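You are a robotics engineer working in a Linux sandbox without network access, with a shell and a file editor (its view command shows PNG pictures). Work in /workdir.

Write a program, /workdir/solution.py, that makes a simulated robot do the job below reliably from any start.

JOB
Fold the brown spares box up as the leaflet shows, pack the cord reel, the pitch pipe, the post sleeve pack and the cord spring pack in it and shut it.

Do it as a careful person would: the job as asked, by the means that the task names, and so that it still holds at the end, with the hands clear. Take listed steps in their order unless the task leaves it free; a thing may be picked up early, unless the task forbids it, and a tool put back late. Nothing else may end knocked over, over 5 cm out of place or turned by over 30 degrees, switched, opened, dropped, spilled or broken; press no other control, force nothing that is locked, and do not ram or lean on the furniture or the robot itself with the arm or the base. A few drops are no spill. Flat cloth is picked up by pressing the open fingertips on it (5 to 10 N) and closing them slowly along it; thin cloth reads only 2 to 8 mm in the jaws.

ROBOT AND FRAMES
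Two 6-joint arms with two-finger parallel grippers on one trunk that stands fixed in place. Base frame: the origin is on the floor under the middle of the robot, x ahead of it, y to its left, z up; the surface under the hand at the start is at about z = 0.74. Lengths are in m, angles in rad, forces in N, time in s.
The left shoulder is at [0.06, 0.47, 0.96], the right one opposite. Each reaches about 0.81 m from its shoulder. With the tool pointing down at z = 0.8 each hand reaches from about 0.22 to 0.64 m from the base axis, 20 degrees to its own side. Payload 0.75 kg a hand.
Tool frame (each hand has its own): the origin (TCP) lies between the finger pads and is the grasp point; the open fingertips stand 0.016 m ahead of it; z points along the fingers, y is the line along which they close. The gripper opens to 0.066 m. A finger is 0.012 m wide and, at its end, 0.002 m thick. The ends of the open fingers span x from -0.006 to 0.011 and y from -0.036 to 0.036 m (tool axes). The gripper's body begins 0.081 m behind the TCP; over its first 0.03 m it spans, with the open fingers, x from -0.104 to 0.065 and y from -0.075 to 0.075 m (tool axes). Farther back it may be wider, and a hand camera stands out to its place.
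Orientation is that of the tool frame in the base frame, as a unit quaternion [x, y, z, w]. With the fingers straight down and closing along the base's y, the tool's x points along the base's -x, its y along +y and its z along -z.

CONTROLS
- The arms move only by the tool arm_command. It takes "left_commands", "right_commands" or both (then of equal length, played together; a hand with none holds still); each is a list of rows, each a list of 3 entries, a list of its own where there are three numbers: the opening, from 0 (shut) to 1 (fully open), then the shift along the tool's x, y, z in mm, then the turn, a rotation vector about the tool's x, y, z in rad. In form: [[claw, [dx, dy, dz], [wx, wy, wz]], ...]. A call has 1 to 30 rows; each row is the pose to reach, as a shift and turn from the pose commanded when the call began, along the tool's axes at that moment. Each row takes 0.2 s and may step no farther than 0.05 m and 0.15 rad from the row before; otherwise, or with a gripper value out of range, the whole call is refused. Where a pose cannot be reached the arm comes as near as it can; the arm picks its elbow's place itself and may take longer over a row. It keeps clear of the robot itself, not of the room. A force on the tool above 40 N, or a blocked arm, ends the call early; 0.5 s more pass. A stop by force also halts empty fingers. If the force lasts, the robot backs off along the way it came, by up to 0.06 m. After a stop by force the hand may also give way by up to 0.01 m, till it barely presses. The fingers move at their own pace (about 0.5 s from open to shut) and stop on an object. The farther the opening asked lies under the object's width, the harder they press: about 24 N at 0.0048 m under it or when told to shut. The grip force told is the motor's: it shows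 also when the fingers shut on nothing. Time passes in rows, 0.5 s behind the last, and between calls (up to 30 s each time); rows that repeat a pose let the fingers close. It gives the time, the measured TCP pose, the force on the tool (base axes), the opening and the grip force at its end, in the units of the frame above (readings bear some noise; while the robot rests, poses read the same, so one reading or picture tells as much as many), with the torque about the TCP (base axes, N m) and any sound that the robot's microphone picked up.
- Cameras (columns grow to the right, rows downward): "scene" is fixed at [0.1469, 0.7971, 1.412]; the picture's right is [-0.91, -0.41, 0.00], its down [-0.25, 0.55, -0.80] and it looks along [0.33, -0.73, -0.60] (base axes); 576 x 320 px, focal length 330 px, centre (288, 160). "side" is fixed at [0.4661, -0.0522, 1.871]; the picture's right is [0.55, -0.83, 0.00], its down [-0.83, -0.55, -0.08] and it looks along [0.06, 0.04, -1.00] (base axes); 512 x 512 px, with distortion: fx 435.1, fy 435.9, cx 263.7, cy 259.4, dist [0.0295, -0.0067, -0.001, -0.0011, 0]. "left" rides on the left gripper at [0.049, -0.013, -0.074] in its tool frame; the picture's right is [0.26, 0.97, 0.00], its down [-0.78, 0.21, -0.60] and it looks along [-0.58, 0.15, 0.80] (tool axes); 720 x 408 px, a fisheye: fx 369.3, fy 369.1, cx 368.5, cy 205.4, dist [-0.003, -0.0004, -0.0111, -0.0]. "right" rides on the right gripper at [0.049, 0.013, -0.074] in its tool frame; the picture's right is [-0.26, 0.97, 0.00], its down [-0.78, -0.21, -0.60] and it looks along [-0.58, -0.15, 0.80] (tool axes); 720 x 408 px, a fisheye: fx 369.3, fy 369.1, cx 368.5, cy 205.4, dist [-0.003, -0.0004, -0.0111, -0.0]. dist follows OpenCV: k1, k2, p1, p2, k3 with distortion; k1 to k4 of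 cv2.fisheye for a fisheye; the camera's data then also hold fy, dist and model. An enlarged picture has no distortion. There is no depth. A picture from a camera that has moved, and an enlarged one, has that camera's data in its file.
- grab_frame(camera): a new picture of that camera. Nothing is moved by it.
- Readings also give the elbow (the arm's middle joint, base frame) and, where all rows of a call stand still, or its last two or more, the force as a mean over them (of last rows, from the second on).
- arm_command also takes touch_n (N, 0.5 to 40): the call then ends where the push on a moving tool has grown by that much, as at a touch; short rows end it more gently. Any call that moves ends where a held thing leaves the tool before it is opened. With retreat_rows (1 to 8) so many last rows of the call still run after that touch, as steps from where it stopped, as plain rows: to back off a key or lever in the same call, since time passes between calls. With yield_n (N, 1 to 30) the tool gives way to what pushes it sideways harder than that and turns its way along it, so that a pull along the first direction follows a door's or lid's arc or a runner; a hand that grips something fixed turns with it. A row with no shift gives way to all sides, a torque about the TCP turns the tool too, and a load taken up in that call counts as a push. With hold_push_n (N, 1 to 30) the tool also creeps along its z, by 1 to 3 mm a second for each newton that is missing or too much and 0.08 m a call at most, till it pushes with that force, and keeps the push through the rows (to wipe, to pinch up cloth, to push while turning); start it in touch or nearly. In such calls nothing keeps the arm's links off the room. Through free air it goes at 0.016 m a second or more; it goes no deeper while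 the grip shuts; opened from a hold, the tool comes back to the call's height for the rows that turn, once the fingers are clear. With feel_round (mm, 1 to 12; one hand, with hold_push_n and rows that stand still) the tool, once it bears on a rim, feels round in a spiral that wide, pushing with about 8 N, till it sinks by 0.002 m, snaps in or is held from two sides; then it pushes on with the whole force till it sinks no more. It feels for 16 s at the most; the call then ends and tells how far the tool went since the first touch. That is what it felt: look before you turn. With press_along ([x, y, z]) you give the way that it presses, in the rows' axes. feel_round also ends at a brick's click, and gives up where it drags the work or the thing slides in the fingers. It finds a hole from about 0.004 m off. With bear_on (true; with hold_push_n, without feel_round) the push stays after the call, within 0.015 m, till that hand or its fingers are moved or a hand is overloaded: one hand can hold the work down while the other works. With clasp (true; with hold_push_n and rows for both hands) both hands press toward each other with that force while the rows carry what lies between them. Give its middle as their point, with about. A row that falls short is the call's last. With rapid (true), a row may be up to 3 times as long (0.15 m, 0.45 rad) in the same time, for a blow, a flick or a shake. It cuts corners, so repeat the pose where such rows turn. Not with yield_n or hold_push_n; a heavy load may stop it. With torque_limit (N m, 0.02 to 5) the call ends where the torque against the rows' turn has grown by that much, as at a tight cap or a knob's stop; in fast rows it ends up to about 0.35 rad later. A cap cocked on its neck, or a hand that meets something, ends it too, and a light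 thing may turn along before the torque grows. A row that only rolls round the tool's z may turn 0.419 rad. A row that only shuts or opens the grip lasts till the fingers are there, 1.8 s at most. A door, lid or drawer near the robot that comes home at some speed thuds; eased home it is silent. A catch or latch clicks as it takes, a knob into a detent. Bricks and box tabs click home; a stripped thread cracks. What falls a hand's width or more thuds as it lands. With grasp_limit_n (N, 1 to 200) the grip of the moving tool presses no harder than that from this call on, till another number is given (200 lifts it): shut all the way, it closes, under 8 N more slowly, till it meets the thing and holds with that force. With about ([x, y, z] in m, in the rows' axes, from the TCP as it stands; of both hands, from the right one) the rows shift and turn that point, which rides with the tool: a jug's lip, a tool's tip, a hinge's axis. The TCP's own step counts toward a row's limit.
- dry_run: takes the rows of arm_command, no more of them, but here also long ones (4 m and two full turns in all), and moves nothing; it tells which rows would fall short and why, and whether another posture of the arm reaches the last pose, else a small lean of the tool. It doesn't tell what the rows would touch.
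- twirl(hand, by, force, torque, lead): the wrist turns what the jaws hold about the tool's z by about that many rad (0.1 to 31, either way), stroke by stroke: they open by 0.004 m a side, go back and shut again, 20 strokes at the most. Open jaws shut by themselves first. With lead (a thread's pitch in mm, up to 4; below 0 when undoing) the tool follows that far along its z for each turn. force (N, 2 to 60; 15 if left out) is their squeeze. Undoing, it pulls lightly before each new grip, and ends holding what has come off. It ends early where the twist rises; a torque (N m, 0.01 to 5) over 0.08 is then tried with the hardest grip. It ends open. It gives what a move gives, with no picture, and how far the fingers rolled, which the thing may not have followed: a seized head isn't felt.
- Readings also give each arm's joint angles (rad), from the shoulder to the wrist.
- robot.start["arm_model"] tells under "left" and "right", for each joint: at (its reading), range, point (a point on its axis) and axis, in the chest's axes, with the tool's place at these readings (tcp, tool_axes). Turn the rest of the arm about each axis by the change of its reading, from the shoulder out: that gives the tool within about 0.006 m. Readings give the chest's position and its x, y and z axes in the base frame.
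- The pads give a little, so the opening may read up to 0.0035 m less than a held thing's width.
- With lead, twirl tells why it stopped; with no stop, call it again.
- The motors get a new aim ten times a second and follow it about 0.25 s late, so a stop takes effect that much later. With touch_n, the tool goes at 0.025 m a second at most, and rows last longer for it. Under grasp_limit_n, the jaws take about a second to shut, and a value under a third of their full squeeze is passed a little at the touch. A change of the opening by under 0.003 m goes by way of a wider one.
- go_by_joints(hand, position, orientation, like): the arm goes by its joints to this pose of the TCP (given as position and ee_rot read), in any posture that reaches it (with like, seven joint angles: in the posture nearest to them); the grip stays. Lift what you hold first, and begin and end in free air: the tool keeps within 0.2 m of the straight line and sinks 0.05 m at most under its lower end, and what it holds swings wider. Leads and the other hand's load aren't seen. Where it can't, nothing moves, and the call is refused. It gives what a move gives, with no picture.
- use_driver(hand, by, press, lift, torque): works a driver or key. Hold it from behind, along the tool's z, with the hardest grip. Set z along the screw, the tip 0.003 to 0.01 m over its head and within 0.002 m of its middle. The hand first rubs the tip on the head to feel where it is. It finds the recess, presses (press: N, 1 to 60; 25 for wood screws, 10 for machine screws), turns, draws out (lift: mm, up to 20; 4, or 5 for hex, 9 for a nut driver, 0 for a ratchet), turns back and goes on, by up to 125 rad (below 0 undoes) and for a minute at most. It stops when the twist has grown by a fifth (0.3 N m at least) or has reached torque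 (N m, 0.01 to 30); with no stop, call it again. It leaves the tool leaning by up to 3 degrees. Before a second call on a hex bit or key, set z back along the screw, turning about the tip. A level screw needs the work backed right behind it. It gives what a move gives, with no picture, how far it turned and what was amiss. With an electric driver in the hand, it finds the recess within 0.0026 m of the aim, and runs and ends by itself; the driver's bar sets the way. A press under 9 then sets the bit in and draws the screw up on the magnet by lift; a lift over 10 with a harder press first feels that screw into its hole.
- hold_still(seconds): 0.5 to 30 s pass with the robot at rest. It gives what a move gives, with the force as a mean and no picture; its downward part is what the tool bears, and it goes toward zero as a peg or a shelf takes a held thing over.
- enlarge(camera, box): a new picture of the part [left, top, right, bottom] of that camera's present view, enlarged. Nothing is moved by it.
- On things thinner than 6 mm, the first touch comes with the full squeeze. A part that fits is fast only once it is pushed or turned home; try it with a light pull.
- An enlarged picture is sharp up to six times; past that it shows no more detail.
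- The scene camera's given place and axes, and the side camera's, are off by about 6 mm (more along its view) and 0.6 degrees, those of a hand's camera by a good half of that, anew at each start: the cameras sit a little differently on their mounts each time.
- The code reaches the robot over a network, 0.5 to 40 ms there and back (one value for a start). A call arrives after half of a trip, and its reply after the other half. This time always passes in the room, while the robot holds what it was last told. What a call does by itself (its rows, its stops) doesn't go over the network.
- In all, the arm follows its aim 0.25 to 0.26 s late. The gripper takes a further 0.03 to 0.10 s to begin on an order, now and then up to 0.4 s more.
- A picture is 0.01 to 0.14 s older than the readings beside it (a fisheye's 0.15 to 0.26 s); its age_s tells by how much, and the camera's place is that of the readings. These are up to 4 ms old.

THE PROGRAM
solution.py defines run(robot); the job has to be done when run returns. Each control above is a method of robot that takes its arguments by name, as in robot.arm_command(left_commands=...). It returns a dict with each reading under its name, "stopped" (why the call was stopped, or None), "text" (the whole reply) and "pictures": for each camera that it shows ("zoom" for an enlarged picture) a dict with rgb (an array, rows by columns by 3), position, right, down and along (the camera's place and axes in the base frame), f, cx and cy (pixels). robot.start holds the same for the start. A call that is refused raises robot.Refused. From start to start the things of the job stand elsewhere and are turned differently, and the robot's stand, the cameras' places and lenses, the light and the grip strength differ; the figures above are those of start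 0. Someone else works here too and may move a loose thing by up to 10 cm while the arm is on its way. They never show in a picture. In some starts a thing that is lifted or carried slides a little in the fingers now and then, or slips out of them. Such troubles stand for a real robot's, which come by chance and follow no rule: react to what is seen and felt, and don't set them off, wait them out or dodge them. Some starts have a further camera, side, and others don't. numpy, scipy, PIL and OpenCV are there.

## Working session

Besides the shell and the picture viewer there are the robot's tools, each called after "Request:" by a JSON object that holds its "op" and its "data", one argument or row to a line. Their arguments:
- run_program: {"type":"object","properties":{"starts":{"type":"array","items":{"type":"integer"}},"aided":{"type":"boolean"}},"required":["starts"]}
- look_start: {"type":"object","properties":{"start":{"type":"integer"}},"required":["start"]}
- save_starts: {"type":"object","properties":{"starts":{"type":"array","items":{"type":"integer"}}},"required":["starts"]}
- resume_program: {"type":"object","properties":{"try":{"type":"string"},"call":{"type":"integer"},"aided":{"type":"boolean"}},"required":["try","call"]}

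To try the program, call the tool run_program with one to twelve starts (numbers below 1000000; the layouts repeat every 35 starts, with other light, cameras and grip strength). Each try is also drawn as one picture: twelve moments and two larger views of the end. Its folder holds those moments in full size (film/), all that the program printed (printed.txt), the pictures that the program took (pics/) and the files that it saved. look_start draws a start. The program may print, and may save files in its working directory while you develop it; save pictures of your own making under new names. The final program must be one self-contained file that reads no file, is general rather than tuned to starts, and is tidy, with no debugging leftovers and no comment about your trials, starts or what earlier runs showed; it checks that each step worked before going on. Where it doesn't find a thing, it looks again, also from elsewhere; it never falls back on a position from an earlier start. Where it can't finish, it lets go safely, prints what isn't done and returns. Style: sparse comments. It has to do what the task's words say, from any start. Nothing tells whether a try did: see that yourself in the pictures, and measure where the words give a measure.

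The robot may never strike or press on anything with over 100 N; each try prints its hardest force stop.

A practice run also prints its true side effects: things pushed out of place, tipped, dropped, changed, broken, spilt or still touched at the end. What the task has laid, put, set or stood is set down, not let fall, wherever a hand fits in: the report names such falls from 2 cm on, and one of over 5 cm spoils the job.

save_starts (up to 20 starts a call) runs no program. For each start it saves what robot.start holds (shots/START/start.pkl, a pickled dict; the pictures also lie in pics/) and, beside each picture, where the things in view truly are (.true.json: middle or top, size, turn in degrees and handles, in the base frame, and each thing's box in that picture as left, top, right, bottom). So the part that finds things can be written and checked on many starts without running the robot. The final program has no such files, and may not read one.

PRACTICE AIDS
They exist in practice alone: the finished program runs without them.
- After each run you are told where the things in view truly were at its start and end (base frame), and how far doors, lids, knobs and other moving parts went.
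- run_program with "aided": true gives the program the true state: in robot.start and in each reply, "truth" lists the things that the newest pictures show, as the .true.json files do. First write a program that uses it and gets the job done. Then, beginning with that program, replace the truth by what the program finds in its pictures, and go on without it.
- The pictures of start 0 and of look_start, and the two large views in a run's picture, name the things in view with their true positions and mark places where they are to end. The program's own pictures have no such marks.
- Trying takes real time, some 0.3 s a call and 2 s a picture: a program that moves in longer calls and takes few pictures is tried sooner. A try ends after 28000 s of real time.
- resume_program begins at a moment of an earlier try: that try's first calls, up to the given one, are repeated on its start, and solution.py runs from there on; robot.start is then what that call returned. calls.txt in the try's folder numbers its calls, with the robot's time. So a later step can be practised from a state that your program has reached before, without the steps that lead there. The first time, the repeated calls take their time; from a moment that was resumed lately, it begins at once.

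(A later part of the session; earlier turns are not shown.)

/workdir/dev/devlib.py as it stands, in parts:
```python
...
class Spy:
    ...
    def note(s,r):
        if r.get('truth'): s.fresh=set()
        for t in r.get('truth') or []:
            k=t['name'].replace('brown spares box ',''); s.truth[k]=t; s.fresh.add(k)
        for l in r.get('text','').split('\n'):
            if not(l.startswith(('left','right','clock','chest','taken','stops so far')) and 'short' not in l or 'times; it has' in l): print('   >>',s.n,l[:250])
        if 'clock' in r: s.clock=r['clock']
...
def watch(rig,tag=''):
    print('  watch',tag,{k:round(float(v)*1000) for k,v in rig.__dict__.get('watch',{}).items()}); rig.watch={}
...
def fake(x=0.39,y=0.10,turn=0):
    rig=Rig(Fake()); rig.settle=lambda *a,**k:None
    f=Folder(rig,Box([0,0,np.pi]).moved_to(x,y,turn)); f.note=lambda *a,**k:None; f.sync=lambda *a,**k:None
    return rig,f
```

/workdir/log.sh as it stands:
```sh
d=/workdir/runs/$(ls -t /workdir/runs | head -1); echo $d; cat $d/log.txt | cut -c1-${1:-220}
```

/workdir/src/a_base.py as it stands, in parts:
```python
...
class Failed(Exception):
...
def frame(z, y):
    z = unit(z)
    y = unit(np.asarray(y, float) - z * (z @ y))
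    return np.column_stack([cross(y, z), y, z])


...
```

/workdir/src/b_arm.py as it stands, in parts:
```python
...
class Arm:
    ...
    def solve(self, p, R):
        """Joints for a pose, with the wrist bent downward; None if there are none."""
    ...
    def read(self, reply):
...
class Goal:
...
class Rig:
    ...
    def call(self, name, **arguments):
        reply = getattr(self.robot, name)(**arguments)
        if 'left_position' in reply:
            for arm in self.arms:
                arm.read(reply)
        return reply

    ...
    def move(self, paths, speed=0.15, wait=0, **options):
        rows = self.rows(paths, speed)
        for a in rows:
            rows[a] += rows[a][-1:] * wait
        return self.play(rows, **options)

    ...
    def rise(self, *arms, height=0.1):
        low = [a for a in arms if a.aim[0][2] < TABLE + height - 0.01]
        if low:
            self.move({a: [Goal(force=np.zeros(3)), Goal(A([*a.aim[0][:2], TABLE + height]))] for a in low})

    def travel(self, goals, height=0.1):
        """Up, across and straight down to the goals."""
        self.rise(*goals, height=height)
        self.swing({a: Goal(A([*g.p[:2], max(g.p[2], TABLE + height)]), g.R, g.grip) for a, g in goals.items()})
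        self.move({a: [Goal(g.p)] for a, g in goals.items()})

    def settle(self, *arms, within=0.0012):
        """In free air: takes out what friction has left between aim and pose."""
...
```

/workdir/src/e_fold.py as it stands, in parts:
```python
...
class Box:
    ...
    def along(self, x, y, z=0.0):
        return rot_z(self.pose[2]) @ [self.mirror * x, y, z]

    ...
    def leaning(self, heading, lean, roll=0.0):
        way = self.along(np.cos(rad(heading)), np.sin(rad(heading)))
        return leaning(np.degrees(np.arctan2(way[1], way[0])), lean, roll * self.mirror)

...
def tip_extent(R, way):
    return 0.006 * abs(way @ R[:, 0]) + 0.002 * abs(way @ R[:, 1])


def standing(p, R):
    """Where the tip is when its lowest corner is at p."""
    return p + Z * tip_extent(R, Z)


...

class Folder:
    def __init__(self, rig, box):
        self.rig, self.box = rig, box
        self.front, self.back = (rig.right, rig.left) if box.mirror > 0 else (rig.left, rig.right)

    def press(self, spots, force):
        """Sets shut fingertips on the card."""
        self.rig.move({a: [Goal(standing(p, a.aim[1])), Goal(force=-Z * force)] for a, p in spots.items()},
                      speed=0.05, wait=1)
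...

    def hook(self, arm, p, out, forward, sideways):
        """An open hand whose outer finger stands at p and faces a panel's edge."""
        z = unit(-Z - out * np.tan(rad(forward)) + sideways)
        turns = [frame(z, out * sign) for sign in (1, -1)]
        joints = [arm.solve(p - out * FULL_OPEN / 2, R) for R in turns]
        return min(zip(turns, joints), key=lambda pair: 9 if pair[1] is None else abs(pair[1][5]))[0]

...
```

Request:
{"op": "resume_program", "data": {
  "try": "017_start5",
  "call": 69,
  "aided": true
}}

```text
start 5: the program ran to its end; ended at 108 s after 34 calls; force stops 0; side effects: spares box is still touched; picture: runs/020_start5/film.png
truly, at the start (base frame, m): brown spares box middle [0.419, 0.119, 0.741], turned -172.0 degrees; cord reel middle [0.348, 0.378, 0.751], turned 176.0 degrees; brown spares box inside top [0.419, 0.117, 0.743], turned -172.0 degrees; pitch pipe middle [0.539, 0.362, 0.749], turned -23.0 degrees; post sleeve pack middle [0.317, -0.304, 0.75], turned -81.0 degrees; cord spring pack middle [0.388, -0.306, 0.749], turned -107.0 degrees; brown spares box right lid wing middle [0.34, -0.117, 0.741], turned to 0.0 degrees (shut 90.0, open 0.0); brown spares box right back ear middle [0.314, -0.009, 0.741], turned to 0.0 degrees (shut 90.0, open 0.0); brown spares box lid middle [0.45, -0.098, 0.741], turned to 0.0 degrees (shut 90.0, open 0.0); brown spares box back wall middle [0.435, 0.008, 0.741], turned to -0.0 degrees (shut 90.0, open 0.0); brown spares box front wall middle [0.403, 0.23, 0.741], turned to -0.0 degrees (shut 90.0, open 0.0); brown spares box wall top middle [0.398, 0.259, 0.741], turned to -0.0 degrees (shut 90.0, open 0.0); brown spares box right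 front ear middle [0.282, 0.213, 0.741], turned to -0.0 degrees (shut 90.0, open 0.0); brown spares box inner wall middle [0.394, 0.287, 0.741], turned to -0.0 degrees (shut 90.0, open 0.0); brown spares box lid flap middle [0.465, -0.199, 0.741], turned to 0.0 degrees (shut 90.0, open 0.0); brown spares box right side middle [0.298, 0.102, 0.741], turned to 0.0 degrees (shut 90.0, open 0.0)
truly, at the end (base frame, m): brown spares box middle [0.425, 0.084, 0.741], turned -176.0 degrees; cord reel middle [0.348, 0.378, 0.751], turned 176.0 degrees; brown spares box inside top [0.425, 0.082, 0.743], turned -176.0 degrees; pitch pipe middle [0.539, 0.362, 0.749], turned -23.0 degrees; post sleeve pack middle [0.317, -0.304, 0.75], turned -81.0 degrees; cord spring pack middle [0.388, -0.306, 0.749], turned -107.0 degrees; brown spares box right side middle [0.303, 0.075, 0.744], turned to 5.1 degrees (shut 90.0, open 0.0); brown spares box left side middle [0.547, 0.093, 0.742], turned to 0.2 degrees (shut 90.0, open 0.0); brown spares box right back ear middle [0.312, -0.036, 0.744], turned to 0.1 degrees (shut 90.0, open 0.0); brown spares box front wall middle [0.417, 0.196, 0.742], turned to 0.0 degrees (shut 90.0, open 0.0); brown spares box left front ear middle [0.538, 0.205, 0.742], turned to 0.0 degrees (shut 90.0, open 0.0); brown spares box right front ear middle [0.295, 0.187, 0.744], turned to 0.0 degrees (shut 90.0, open 0.0); brown spares box back wall middle [0.433, -0.028, 0.741], turned to 0.0 degrees (shut 90.0, open 0.0); brown spares box wall top middle [0.415, 0.225, 0.742], turned to -0.0 degrees (shut 90.0, open 0.0); brown spares box left back ear middle [0.555, -0.018, 0.742], turned to 0.1 degrees (shut 90.0, open 0.0); brown spares box inner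 wall middle [0.413, 0.253, 0.742], turned to -0.0 degrees (shut 90.0, open 0.0)
truly, parts that move: brown spares box right lid wing turns from 90 (shut) to 0 (open) degrees: 0 at the start, 0 to 0 on the way, 0 at the end; brown spares box right back ear turns from 90 (shut) to 0 (open) degrees: 0 at the start, 0 to 0.1 on the way, 0.1 at the end; brown spares box lid turns from 90 (shut) to 0 (open) degrees: 0 at the start, 0 to 0 on the way, 0 at the end; brown spares box back wall turns from 90 (shut) to 0 (open) degrees: -0 at the start, -0 to -0 on the way, 0 at the end; brown spares box front wall turns from 90 (shut) to 0 (open) degrees: -0 at the start, -0 to -0 on the way, 0 at the end; brown spares box wall top turns from 90 (shut) to 0 (open) degrees: -0 at the start, -0 to -0 on the way, -0 at the end; brown spares box right front ear turns from 90 (shut) to 0 (open) degrees: -0 at the start, -0 to -0 on the way, 0 at the end; brown spares box inner wall turns from 90 (shut) to 0 (open) degrees: -0 at the start, -0 to -0 on the way, -0 at the end
```

```bash
/workdir/log.sh
```

```text
/workdir/runs/020_start5
[70] sync | RS=0 LS=0 | box [0.422, 0.084, 0.741] -176.0 0
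   down: p [-121.5    7.1    6.6] err [ 0.5  0.5 -0.7] F [ 4. -6. 12.] w 65.7 [76]  | RS=0 LS=0 | box [0.422, 0.084, 0.741] -176.0 0
  push: p [-116.2    7.6    6.6] err [-1.3  1.  -0.7] F [-22.  15.   8.] w 66.1 [77]  | RS=0 LS=0 | box [0.422, 0.084, 0.741] -176.0 0
  11: p [-116.     7.7    8.4] err [-1.   1.2 -9.9] F [-15.   2.  -5.] w 66.1 [79]  | RS=3 LS=0 | box [0.422, 0.084, 0.741] -176.0 0
  rel: p [-120.7    9.4    9. ] err [ 1.3  2.8 -5.3] F [  6. -12.  -4.] w 65.9 [81]  | RS=1 LS=0 | box [0.423, 0.084, 0.741] -176.0 0
   down: p [-121.6    8.3    6.5] err [ 0.3  1.8 -0.8] F [ 1.  1. 10.] w 65.7 [82]  | RS=1 LS=0 | box [0.423, 0.084, 0.741] -176.0 0
  push: p [-115.5    7.6    6.4] err [-0.6  1.  -0.9] F [-19.  13.   9.] w 66.1 [83]  | RS=1 LS=0 | box [0.423, 0.084, 0.741] -176.0 0
  11: p [-115.3    7.1    9.5] err [-0.3  0.6 -8.8] F [-9. -9. -6.] w 66.1 [85]  | RS=4 LS=0 | box [0.423, 0.084, 0.741] -176.0 0
  rel: p [-120.1    7.4    9.9] err [ 1.9  0.8 -4.4] F [ 5. -9. -4.] w 65.9 [88]  | RS=1 LS=0 | box [0.424, 0.084, 0.741] -176.0 0
   down: p [-121.3    8.2    6.3] err [ 0.7  1.6 -1. ] F [ 3. -4. 13.] w 65.9 [89]  | RS=1 LS=0 | box [0.424, 0.084, 0.741] -176.0 0
  push: p [-114.3    7.5    6.6] err [ 0.7  0.9 -0.7] F [-22.  18.   9.] w 66.1 [90]  | RS=0 LS=0 | box [0.424, 0.084, 0.741] -176.0 0
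  16: p [-114.     7.5   13.2] err [  1.    0.9 -10.1] F [-10.  -4.  -6.] w 66.1 [92]  | RS=8 LS=0 | box [0.424, 0.084, 0.741] -176.0 0
  rel: p [-120.     8.6   15.1] err [ 2.   2.  -4.2] F [  7. -11.  -4.] w 65.9 [95]  | RS=0 LS=0 | box [0.424, 0.085, 0.741] -176.0 0
   down: p [-121.5    8.8    6.2] err [ 0.5  2.2 -1.1] F [-3.  5.  9.] w 65.8 [96]  | RS=0 LS=0 | box [0.424, 0.085, 0.741] -176.0 0
  push: p [-113.9    8.4    6.5] err [ 1.   1.8 -0.8] F [-20.  12.   8.] w 66.1 [97]  | RS=0 LS=0 | box [0.424, 0.085, 0.741] -176.0 0
  25: p [-111.5   10.    21.8] err [  3.5   3.5 -10.5] F [-13.   1.  -7.] w 65.9 [99]  | RS=18 LS=0 | box [0.425, 0.084, 0.741] -176.0 0
  rel: p [-121.5   10.    23.2] err [ 0.4  3.4 -5.1] F [  5. -11.  -4.] w 65.9 [102]  | RS=5 LS=0 | box [0.425, 0.084, 0.741] -176.0 0
[103] sync | RS=5 LS=0 | box [0.425, 0.084, 0.741] -176.0 0
```

```bash
cd /workdir
python3 - <<'EOF'
s=open('/workdir/src/e_fold.py').read()
a=s.index("    def hook(")
s=s[:a]+'''    def hold(self, arm, spot, heading, lean):
        """The goal above the spot where a hand will hold the card down."""
        self.holder, self.spot = arm, self.box.at(*spot, 3)
        return {arm: Goal(self.spot + Z * 0.015, self.box.leaning(heading, lean), 0)}

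    def bear(self, force=10, against=0):
        return [Goal(standing(self.spot, self.holder.aim[1]), force=against - Z * force)]

    def lift_edge(self, hook, length, push, height):
        """Pushes on a lying panel's edge and takes it up by friction, till its crease has given a little."""
        rig, arm, out = self.rig, hook.arm, hook.out
        for attempt in range(4):
            rig.move({arm: [hook.at(length + 7, 0), Goal(force=-Z * 3)], self.holder: self.bear(0) + self.bear()}, speed=0.05, wait=1)
            rig.move({arm: [hook.at(length, 0), Goal(force=-out * push - Z * 3)], self.holder: self.bear() + self.bear(10, out * push / 2)}, speed=0.03, wait=1)
            self.note('pushed', arm)
            edge = hook.measured()[0]
            rig.move({arm: [hook.at(np.sqrt(length ** 2 - z ** 2), z + 7, force=-out * push) for z in (height / 2, height)]}, speed=0.025)
            outward, up = hook.measured()
            self.note('lifted', arm)
            held = np.hypot(outward, up) > edge - 9 - height / 6 and up > height / 2
            if held:
                rig.call('hold_still', seconds=3)
            rig.move({arm: [hook.at(length + 7, up + (0 if held else 10), force=0 * Z)], self.holder: self.bear()}, speed=0.06)
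            self.note('released', arm)
            if held:
                return
            push += 1
        raise Failed('a panel does not come up from the table')

    def fold_flat(self, arm, hinge, out, length, slant, holding, top=175, seconds=0):
        """Lifts a lying panel and lays it over, while the other hand holds the card down."""
        box, rig = self.box, self.rig
        hook = Hook(arm, box.at(*hinge), box.along(*out), box.along(*slant), 10, length)
        rig.travel({arm: hook.at(length + 7, 15), **holding})
        rig.settle(*rig.arms)
        self.lift_edge(hook, length, 11, length * 0.45)

        def behind(angle, r, force):
            c, s = np.cos(rad(angle)), np.sin(rad(angle))
            return hook.at(r * c + 1.5 * s, r * s + 1.5 - 1.5 * c, force=force * (Z * c - hook.out * s))

        rig.move({arm: [hook.at(length + 5, 1), hook.at(length - 1, 1)]}, speed=0.05)
        path = [hook.at(length * np.cos(a) - 1, length * np.sin(a) - 10, force=-hook.out * 5) for a in rad([20, 35, 50])]
        rig.move({arm: path}, speed=0.04)
        self.note('50', arm)
        path = [behind(angle, length - 14, 4) for angle in [*range(70, top, 15), top]]
        rig.move({arm: path[:3]}, speed=0.06)
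        self.note('100', arm)
        rig.move({arm: path[3:]}, speed=0.08, wait=int(seconds * 5))
        rig.move({arm: [behind(angle, length - 10, 0) for angle in (150, 125, 100, 75)]}, speed=0.15)
        rig.rise(*rig.arms)

    def fold_ear(self, side, end, holding, gap=20, seconds=0):
        """Turns an ear round its corner and pinches it towards its wall."""
        box, rig = self.box, self.rig
        arm = self.back if end > 0 else self.front
        hook = Hook(arm, box.at(side * 96.5, end * 83.3), box.along(side, 0), box.along(0, -end * 0.8), 0, 0)

        def goal(outer, beyond, opening):
            g = hook.at(outer, 18, opening)
            g.p += box.along(0, end * beyond) * MM
            return g

        rig.travel({arm: goal(20, 44, 0), **holding})
        rig.move({self.holder: self.bear(0) + self.bear(7)}, speed=0.05)
        rig.move({arm: [goal(-8, 42, 0), goal(-20, 34, 0)]}, speed=0.06)
        self.note('30', arm)
        rig.move({arm: [goal(8, 22, 44), goal(8, 0, 44)]}, speed=0.06)
        self.note('95', arm)
        rig.move({arm: [goal(6, -15, 38), goal(4, -28, 30), goal(2, -36, gap)]}, speed=0.05, wait=int(seconds * 5) + 1)
        self.note('pinch', arm)
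        rig.move({arm: [goal(5, -25, 36), goal(8, 0, 44), goal(8, 28, 44)]}, speed=0.1)
        rig.rise(arm)

    def roll_front(self, holding):
        box, rig, arm = self.box, self.rig, self.front
        hinge, out = box.at(0, -86.6), box.along(0, -1)
        hook = Hook(arm, hinge, out, 0 * Z, 15, 107)
        rig.travel({arm: hook.at(114, 15), **holding})
        rig.settle(*rig.arms)
        self.lift_edge(hook, 106.7, 8, 45)
        rig.move({arm: [hook.at(125, 70, 0)]})
        hook.lean(48)
        rig.move({arm: [hook.at(125, 30, 0), hook.at(115, 2, 0)]})
        rig.move({arm: [hook.at(90, 2, 0), hook.at(65, 6, 0), hook.at(42, 12, 0)]}, speed=0.06)
        self.note('under', arm, pic=True)
        rig.move({arm: [hook.at(38 * np.cos(a) + 4, 38 * np.sin(a) - 2, 0, force=4 * (Z * np.cos(a) - out * np.sin(a))) for a in rad([35, 55, 75, 90])]}, speed=0.05)
        self.note('up', arm, pic=True)
        for lean, opening, z in ((48, 20, 35), (48, 44, 35), (35, 44, 35), (20, 44, 34), (5, 44, 31), (0, 34, 26), (0, 24, 20), (0, 16, 17), (0, 5, 17)):
            hook.lean(lean)
            rig.move({arm: [hook.at(1.5, z, opening, force=-out * (3 if lean else 0))]}, speed=0.05, wait=1)
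            self.note((lean, opening), arm, pic=lean in (35, 5) or opening in (24, 5))
        rig.move({arm: [hook.at(8, 17, 25)]}, speed=0.05, wait=1)
        rig.rise(*rig.arms)
'''
s=s.replace('''class Folder:''','''class Hook:
    """A hand whose fingers close across a crease. Places are those of the outer finger's pad, from the crease."""

    def __init__(self, arm, crease, out, slant, lean, length):
        self.arm, self.crease, self.out, self.slant = arm, crease, out, slant
        self.roll = {}
        for self.sign in (1, -1):
            self.lean(lean)
            q = arm.solve(self.at(length, 0).p, self.R)
            self.roll[self.sign] = 9 if q is None else abs(q[5])
        self.sign = min(self.roll, key=self.roll.get)
        self.lean(lean)

    def lean(self, degrees):
        self.R = frame(-Z - self.out * np.tan(rad(degrees)) + self.slant, self.out * self.sign)

    def at(self, outward, up, opening=66, force=None):
        pad = standing(self.crease + (self.out * outward + Z * up) * MM, self.R)
        return Goal(pad - self.R[:, 1] * self.sign * opening * MM / 2, self.R, opening / 66, force)

    def measured(self):
        p, R = self.arm.pose
        pad = p + R[:, 1] * self.sign * self.arm.width / 2 - Z * tip_extent(R, Z) - self.crease
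        return pad @ self.out / MM, pad[2] / MM


class Folder:''')
open('/workdir/src/e_fold.py','w').write(s)
EOF
cat > /tmp/t.py <<'EOF'
import sys; sys.path.insert(0,'/workdir/dev')
from devlib import *
Hook.measured=lambda s:(200,50)
for x,y in((0.39,0.08),(0.42,0.08)):
  for name,fn in(
   ('far',lambda f,b:f.fold_flat(f.front,(96.5,-15),(1,0),50.8,(0,0.45),f.hold(f.back,(-55,15),-90,40))),
   ('near',lambda f,b:f.fold_flat(f.back,(-96.5,15),(-1,0),50.8,(0,-0.4),f.hold(f.front,(55,-15),90,40))),
   ('ear ff',lambda f,b:f.fold_ear(1,-1,f.hold(f.back,(0,30),-90,38))),
   ('ear nf',lambda f,b:f.fold_ear(-1,-1,f.hold(f.back,(0,30),-90,38))),
   ('front',lambda f,b:f.roll_front(f.hold(f.back,(0,60),-90,38))),
   ('ear fb',lambda f,b:f.fold_ear(1,1,f.hold(f.front,(0,0),90,25))),
   ('ear nb',lambda f,b:f.fold_ear(-1,1,f.hold(f.front,(0,0),90,25))),
   ):
    rig,f=fake(x,y)
    try: fn(f,f.box); watch(rig,(x,y,name))
    except Failed as e: print(x,y,name,e)
EOF
python3 /tmp/t.py
```

```text
  watch (0.39, 0.08, 'far') {'hands': 42, 'plat': 80, '-foot': -567, 'body z': 34, 'elbow': 89, 'q4': 43}
  watch (0.39, 0.08, 'near') {'hands': 38, 'plat': 0, '-foot': -490, 'body z': 34, 'elbow': 121, 'q4': 49}
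  watch (0.39, 0.08, 'ear ff') {'hands': 78, 'plat': 135, '-foot': -545, 'body z': 37, 'elbow': 132, 'q4': 55}
  watch (0.39, 0.08, 'ear nf') {'hands': 78, 'plat': 18, '-foot': -434, 'body z': 37, 'elbow': 132, 'q4': 50}
  watch (0.39, 0.08, 'front') {'hands': 36, 'plat': 135, '-foot': -471, 'body z': 13, 'elbow': 145, 'q4': 53}
  watch (0.39, 0.08, 'ear fb') {'hands': 40, 'plat': 135, '-foot': -544, 'body z': 52, 'elbow': 99, 'q4': 57}
  watch (0.39, 0.08, 'ear nb') {'hands': 38, 'plat': 18, '-foot': -427, 'body z': 37, 'elbow': 165, 'q4': 38}
  watch (0.42, 0.08, 'far') {'hands': 42, 'plat': 110, '-foot': -597, 'body z': 34, 'elbow': 56, 'q4': 49}
  watch (0.42, 0.08, 'near') {'hands': 38, 'plat': 25, '-foot': -520, 'body z': 34, 'elbow': 110, 'q4': 52}
  watch (0.42, 0.08, 'ear ff') {'hands': 78, 'plat': 160, '-foot': -575, 'body z': 37, 'elbow': 119, 'q4': 62}
  watch (0.42, 0.08, 'ear nf') {'hands': 78, 'plat': 48, '-foot': -464, 'body z': 37, 'elbow': 119, 'q4': 52}
  watch (0.42, 0.08, 'front') {'hands': 36, 'plat': 141, '-foot': -501, 'body z': 13, 'elbow': 133, 'q4': 60}
  watch (0.42, 0.08, 'ear fb') {'hands': 40, 'plat': 155, '-foot': -574, 'body z': 52, 'elbow': 76, 'q4': 63}
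  watch (0.42, 0.08, 'ear nb') {'hands': 38, 'plat': 48, '-foot': -457, 'body z': 37, 'elbow': 153, 'q4': 42}
```

```bash
cd /workdir; ls; wc -l src/* dev/*.py
```

```text
dev
log.sh
montage.py
pics
runs
shots
solution.py
src
start0
tab.py
v
   60 src/a_base.py
  261 src/b_arm.py
  149 src/c_view.py
  190 src/e_fold.py
   33 dev/calfit.py
   24 dev/cam.py
  127 dev/devlib.py
   48 dev/fit0.py
   30 dev/kin.py
   21 dev/layouts.py
   70 dev/lib0.py
 1013 total
```

```bash
cd /workdir; cat src/a_base.py src/b_arm.py
```

```text
import cv2
import numpy as np
from scipy.ndimage import map_coordinates
from scipy.optimize import least_squares
from scipy.spatial.transform import Rotation

A = np.array
MM = 1e-3
TABLE = 0.74
CARD = 0.003
X, Y, Z = np.eye(3)
rad = np.radians


class Failed(Exception):
    pass


def unit(v):
    v = np.asarray(v, float)
    return v / np.linalg.norm(v)


def cross(a, b):
    return A([a[1] * b[2] - a[2] * b[1], a[2] * b[0] - a[0] * b[2], a[0] * b[1] - a[1] * b[0]])


def rot(v):
    return cv2.Rodrigues(np.asarray(v, float))[0]


def log_rot(R):
    return Rotation.from_matrix(R).as_rotvec()


def rot_y(a):
    c, s = np.cos(a), np.sin(a)
    return A([[c, 0, s], [0, 1, 0], [-s, 0, c]])


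def rot_z(a):
    c, s = np.cos(a), np.sin(a)
    return A([[c, -s, 0], [s, c, 0], [0, 0, 1]])


def wrap(a):
    return (a + np.pi) % (2 * np.pi) - np.pi


def frame(z, y):
    z = unit(z)
    y = unit(np.asarray(y, float) - z * (z @ y))
    return np.column_stack([cross(y, z), y, z])


def leaning(heading, lean, roll=0.0):
    """Fingers lean towards a heading, from straight down (degrees)."""
    return rot_z(rad(heading)) @ rot_y(-rad(lean)) @ np.diag([-1.0, 1, -1]) @ rot_z(rad(roll))


# ---------------------------------------------------------------- arms

UPPER, FORE, HAND, ELBOW_BEND = 0.3059, 0.3, 0.1997, 0.1974
TIP = A([0.003, 0.0, 0.016])
Q_LOW = A([-3.0, -1.75, 0.45, -2.6, 0.2, -2.95])
Q_HIGH = A([3.0, 1.19, 3.0, 2.6, 2.15, 2.95])
STIFFNESS = A([150.0, 200.0, 200.0, 40.0, 60.0, 20.0])
PLAY = A([[2.3, 13, 7, 2, 1.5, 3], [-2.3, -19.5, -7, -2, -4, -3]]) * 1e-3
FULL_OPEN = 0.066


class Arm:
    """Poses are those of the shut fingertips, corrected by the calibration."""

    def __init__(self, name):
        self.name = name
        self.side = 1 if name == 'left' else -1
        self.shoulder = A([0.06, 0.47 * self.side, 0.96])
        self.signs = A([-1, 1, 1, -1, 1, -1]) if name == 'left' else np.ones(6)
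        self.errors = np.zeros(16)
        self.play = PLAY.copy()
        self.way = np.zeros(6)
        self.trim = np.zeros(6)
        self.force = np.zeros(3)

    def chain(self, q):
        base = rot_z(q[0])
        elbow = self.shoulder + base @ rot_y(q[1] + ELBOW_BEND)[:, 2] * UPPER
        fore = base @ rot_y(q[1] + q[2])
        wrist = elbow + fore[:, 2] * FORE
        rolled = fore @ rot_z(q[3])
        R = rolled @ rot_y(q[4]) @ rot_z(q[5])
        points = [self.shoulder, self.shoulder, elbow, wrist, wrist, wrist]
        axes = [Z, base[:, 1], base[:, 1], fore[:, 2], rolled[:, 1], R[:, 2]]
        return wrist + R[:, 2] * HAND, R, points, axes

    def tip(self, q):
        p, R = self.chain(q)[:2]
        return p + R @ TIP, R

    def jacobian(self, q):
        p, R, points, axes = self.chain(q)
        p = p + R @ TIP
        return A([[*cross(a, p - o), *a] for o, a in zip(points, axes)]).T

    def solve(self, p, R):
        """Joints for a pose, with the wrist bent downward; None if there are none."""
        w = p - R @ (TIP + Z * HAND) - self.shoulder
        r = np.hypot(w[0], w[1])
        c = (r * r + w[2] ** 2 - UPPER ** 2 - FORE ** 2) / (2 * UPPER * FORE)
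        if abs(c) > 1:
            return None
        bend = np.arccos(c)
        q0 = np.arctan2(w[1], w[0])
        q1 = np.arctan2(r, w[2]) - np.arctan2(FORE * np.sin(bend), UPPER + FORE * c) - ELBOW_BEND
        q2 = bend + ELBOW_BEND
        M = (rot_z(q0) @ rot_y(q1 + q2)).T @ R
        q = A([q0, q1, q2, np.arctan2(M[1, 2], M[0, 2]), np.arccos(min(M[2, 2], 1)), np.arctan2(M[2, 1], -M[2, 0])])
        return q if np.all(q > Q_LOW) and np.all(q < Q_HIGH) else None

    def joints_at(self, p, R, near):
        q = near.copy()
        for _ in range(3):
            at, turn = self.tip(q)
            J = self.jacobian(q) * A([1, 1, 1, 0.2, 0.2, 0.2])[:, None]
            miss = np.r_[p - at, 0.2 * log_rot(R @ turn.T)]
            q += np.linalg.solve(J.T @ J + 1e-4 * np.eye(6), J.T @ miss)
        return q

    def load(self, q):
        _, R, points, axes = self.chain(q)
        elbow, wrist = points[2], points[3]
        masses = [(elbow, 0.8), ((elbow + wrist) / 2, 0.9), (wrist, 0.3), (wrist + R @ [-0.015, 0, 0.1], 0.7)]
        return A([sum(-9.81 * m * cross(at - points[j], Z) @ axes[j] for at, m in masses[first:])
                  for j, first in ((1, 0), (2, 1), (3, 3), (4, 3))]) - [7, 3.5, 0, 0]

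    def offset(self, q, errors=None, load=None):
        errors = self.errors if errors is None else errors
        d = errors[:6].copy()
        d[1:5] += errors[6:10] * (self.load(q) if load is None else load)
        return d

    def read(self, reply):
        R = Rotation.from_quat(reply[self.name + '_ee_rot']).as_matrix()
        p = A(reply[self.name + '_position'])
        self.told = p, R
        near = A(reply[self.name + '_joint angles'])[[0, 1, 3, 4, 5, 6]] * self.signs
        self.motors = self.joints_at(p + R @ TIP, R, near)
        self.width = reply[self.name + '_grip_width']
        self.felt = A(reply[self.name + '_contact_force'])

    @property
    def q(self):
        return self.motors + self.offset(self.motors)

    @property
    def pose(self):
        return self.tip(self.q)

    def rest_here(self):
        self.aim_q = self.q
        self.aim = self.pose
        self.force = np.zeros(3)

    def command_for(self, q, force):
        """Motor aim that brings the joints to q through friction, pressing with force."""
        step = q - self.aim_q
        self.way = np.clip(self.way + step / 0.002, -1, 1)
        self.aim_q = q
        lead = (self.play[0] + self.play[1]) / 2 + self.way * (self.play[0] - self.play[1]) / 2
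        press = self.jacobian(q)[:3].T @ force / STIFFNESS
        return self.chain(q - self.offset(q) + lead + press + self.trim)[:2]


class Goal:
    def __init__(self, p=None, R=None, grip=None, force=None):
        self.p, self.R, self.grip, self.force = p, R, grip, force


class Rig:
    def __init__(self, robot):
        self.robot = robot
        self.left, self.right = self.arms = Arm('left'), Arm('right')
        for arm in self.arms:
            arm.read(robot.start)
            arm.command = arm.told
            arm.grip = min(1.0, arm.width / FULL_OPEN)
            arm.rest_here()

    def other(self, arm):
        return self.left if arm is self.right else self.right

    def call(self, name, **arguments):
        reply = getattr(self.robot, name)(**arguments)
        if 'left_position' in reply:
            for arm in self.arms:
                arm.read(reply)
        return reply

    def rows(self, paths, speed):
        """Cuts the straight pieces between goals into rows of equal number for all arms."""
        now = {a: (*a.aim, a.grip, a.force, a.aim_q) for a in paths}
        rows = {a: [] for a in paths}
        for k in range(max(map(len, paths.values()))):
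            ends, n = {}, 1
            for a, path in paths.items():
                g = path[k] if k < len(path) else Goal()
                given = (g.p, g.R, g.grip, g.force)
                p, R, grip, force = (old if new is None else new for old, new in zip(now[a], given))
                turn = log_rot(now[a][1].T @ R)
                ends[a] = A(p, float), turn, grip, A(force, float)
                way = np.linalg.norm(p - now[a][0]) + np.linalg.norm(force - now[a][3]) * MM
                n = max(n, way / (0.2 * speed), np.linalg.norm(turn) / min(0.13, 1.6 * speed))
            n = int(np.ceil(n))
            for a in paths:
                p0, R0, _, f0, _ = now[a]
                p, turn, grip, force = ends[a]
                for s in np.arange(1, n + 1) / n:
                    at, R = p0 + (p - p0) * s, R0 @ rot(turn * s)
                    q = a.solve(at, R)
                    if q is None:
                        raise Failed(f'the {a.name} hand does not reach {at.round(3)}')
                    now[a] = (at, R, grip, f0 + (force - f0) * s, q)
                    rows[a].append(now[a])
        return rows

    def play(self, rows, **options):
        commands = {a: [] for a in rows}
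        last = {a: a.command for a in rows}
        for k in range(len(next(iter(rows.values())))):
            new = {a: a.command_for(rows[a][k][4], rows[a][k][3]) for a in rows}
            turns = {a: log_rot(last[a][1].T @ new[a][1]) for a in rows}
            n = int(np.ceil(max(max(np.linalg.norm(new[a][0] - last[a][0]) / 0.049,
                                    np.linalg.norm(turns[a]) / 0.148, 0.1) for a in rows)))
            for a in rows:
                for s in np.arange(1, n + 1) / n:
                    p = last[a][0] + (new[a][0] - last[a][0]) * s
                    commands[a].append((p, last[a][1] @ rot(turns[a] * s), rows[a][k][2]))
            last = new
        for a in rows:
            p, R, a.grip, a.force, _ = rows[a][-1]
            a.aim = p, R
        total = len(next(iter(commands.values())))
        size = int(np.ceil(total / np.ceil(total / 22)))
        for first in range(0, total, size):
            arguments = {}
            for a in rows:
                p0, R0 = a.command
                part = commands[a][first:first + size]
                arguments[a.name + '_commands'] = [
                    [float(grip), (R0.T @ (p - p0) / MM).tolist(), log_rot(R0.T @ R).tolist()] for p, R, grip in part]
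                a.command = part[-1][:2]
            reply = self.call('arm_command', **arguments, **options)
            short = [a for a in rows if f'{a.name} hand out of reach' in reply['text']]
            for a in self.arms if reply['stopped'] else short:
                a.command = a.told
                a.way[:] = 0
                a.rest_here()
            if reply['stopped'] or short:
                return reply['stopped'] or 'out of reach'
        return None

    def move(self, paths, speed=0.15, wait=0, **options):
        rows = self.rows(paths, speed)
        for a in rows:
            rows[a] += rows[a][-1:] * wait
        return self.play(rows, **options)

    def go(self, arm, p=None, R=None, grip=None, force=None, **options):
        return self.move({arm: [Goal(p, R, grip, force)]}, **options)

    def swing(self, goals, speed=0.3):
        """In free air: goes to the goals by the joints, which keeps the wrist from flipping."""
        ends = {a: a.solve(g.p, g.R) for a, g in goals.items()}
        for a, q in ends.items():
            if q is None:
                raise Failed(f'the {a.name} hand does not reach {goals[a].p.round(3)}')
        n = max(max(np.linalg.norm(goals[a].p - a.aim[0]) / (0.2 * speed), np.abs(q - a.aim_q).max() / 0.13, 1)
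                for a, q in ends.items())
        n = int(np.ceil(n))
        rows = {}
        for a, q in ends.items():
            a.trim[:] = 0
            grip = a.grip if goals[a].grip is None else goals[a].grip
            steps = [a.aim_q + (q - a.aim_q) * (k + 1) / n for k in range(n)]
            rows[a] = [(*a.tip(step), grip, np.zeros(3), step) for step in steps]
        return self.play(rows)

    def rise(self, *arms, height=0.1):
        low = [a for a in arms if a.aim[0][2] < TABLE + height - 0.01]
        if low:
            self.move({a: [Goal(force=np.zeros(3)), Goal(A([*a.aim[0][:2], TABLE + height]))] for a in low})

    def travel(self, goals, height=0.1):
        """Up, across and straight down to the goals."""
        self.rise(*goals, height=height)
        self.swing({a: Goal(A([*g.p[:2], max(g.p[2], TABLE + height)]), g.R, g.grip) for a, g in goals.items()})
        self.move({a: [Goal(g.p)] for a, g in goals.items()})

    def settle(self, *arms, within=0.0012):
        """In free air: takes out what friction has left between aim and pose."""
        for _ in range(3):
            off = [a for a in arms if np.linalg.norm(a.pose[0] - a.aim[0]) > within]
            if not off:
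                break
            for a in off:
                miss = a.aim_q - a.q
                stuck = np.abs(miss) > 0.0012
                onward = stuck & (miss * a.way > 0)
                a.trim += np.where(onward, miss, 0) * 0.8
                a.way = np.where(stuck, np.sign(miss), a.way)
            self.move({a: [Goal()] for a in off}, wait=1)

    def look(self, camera, box=None):
        if box is None:
            picture = self.call('grab_frame', camera=camera)['pictures'][camera]
        else:
            picture = self.call('enlarge', camera=camera, box=box)['pictures']['zoom']
        return View(picture, next((a for a in self.arms if a.name == camera), None), camera)
```

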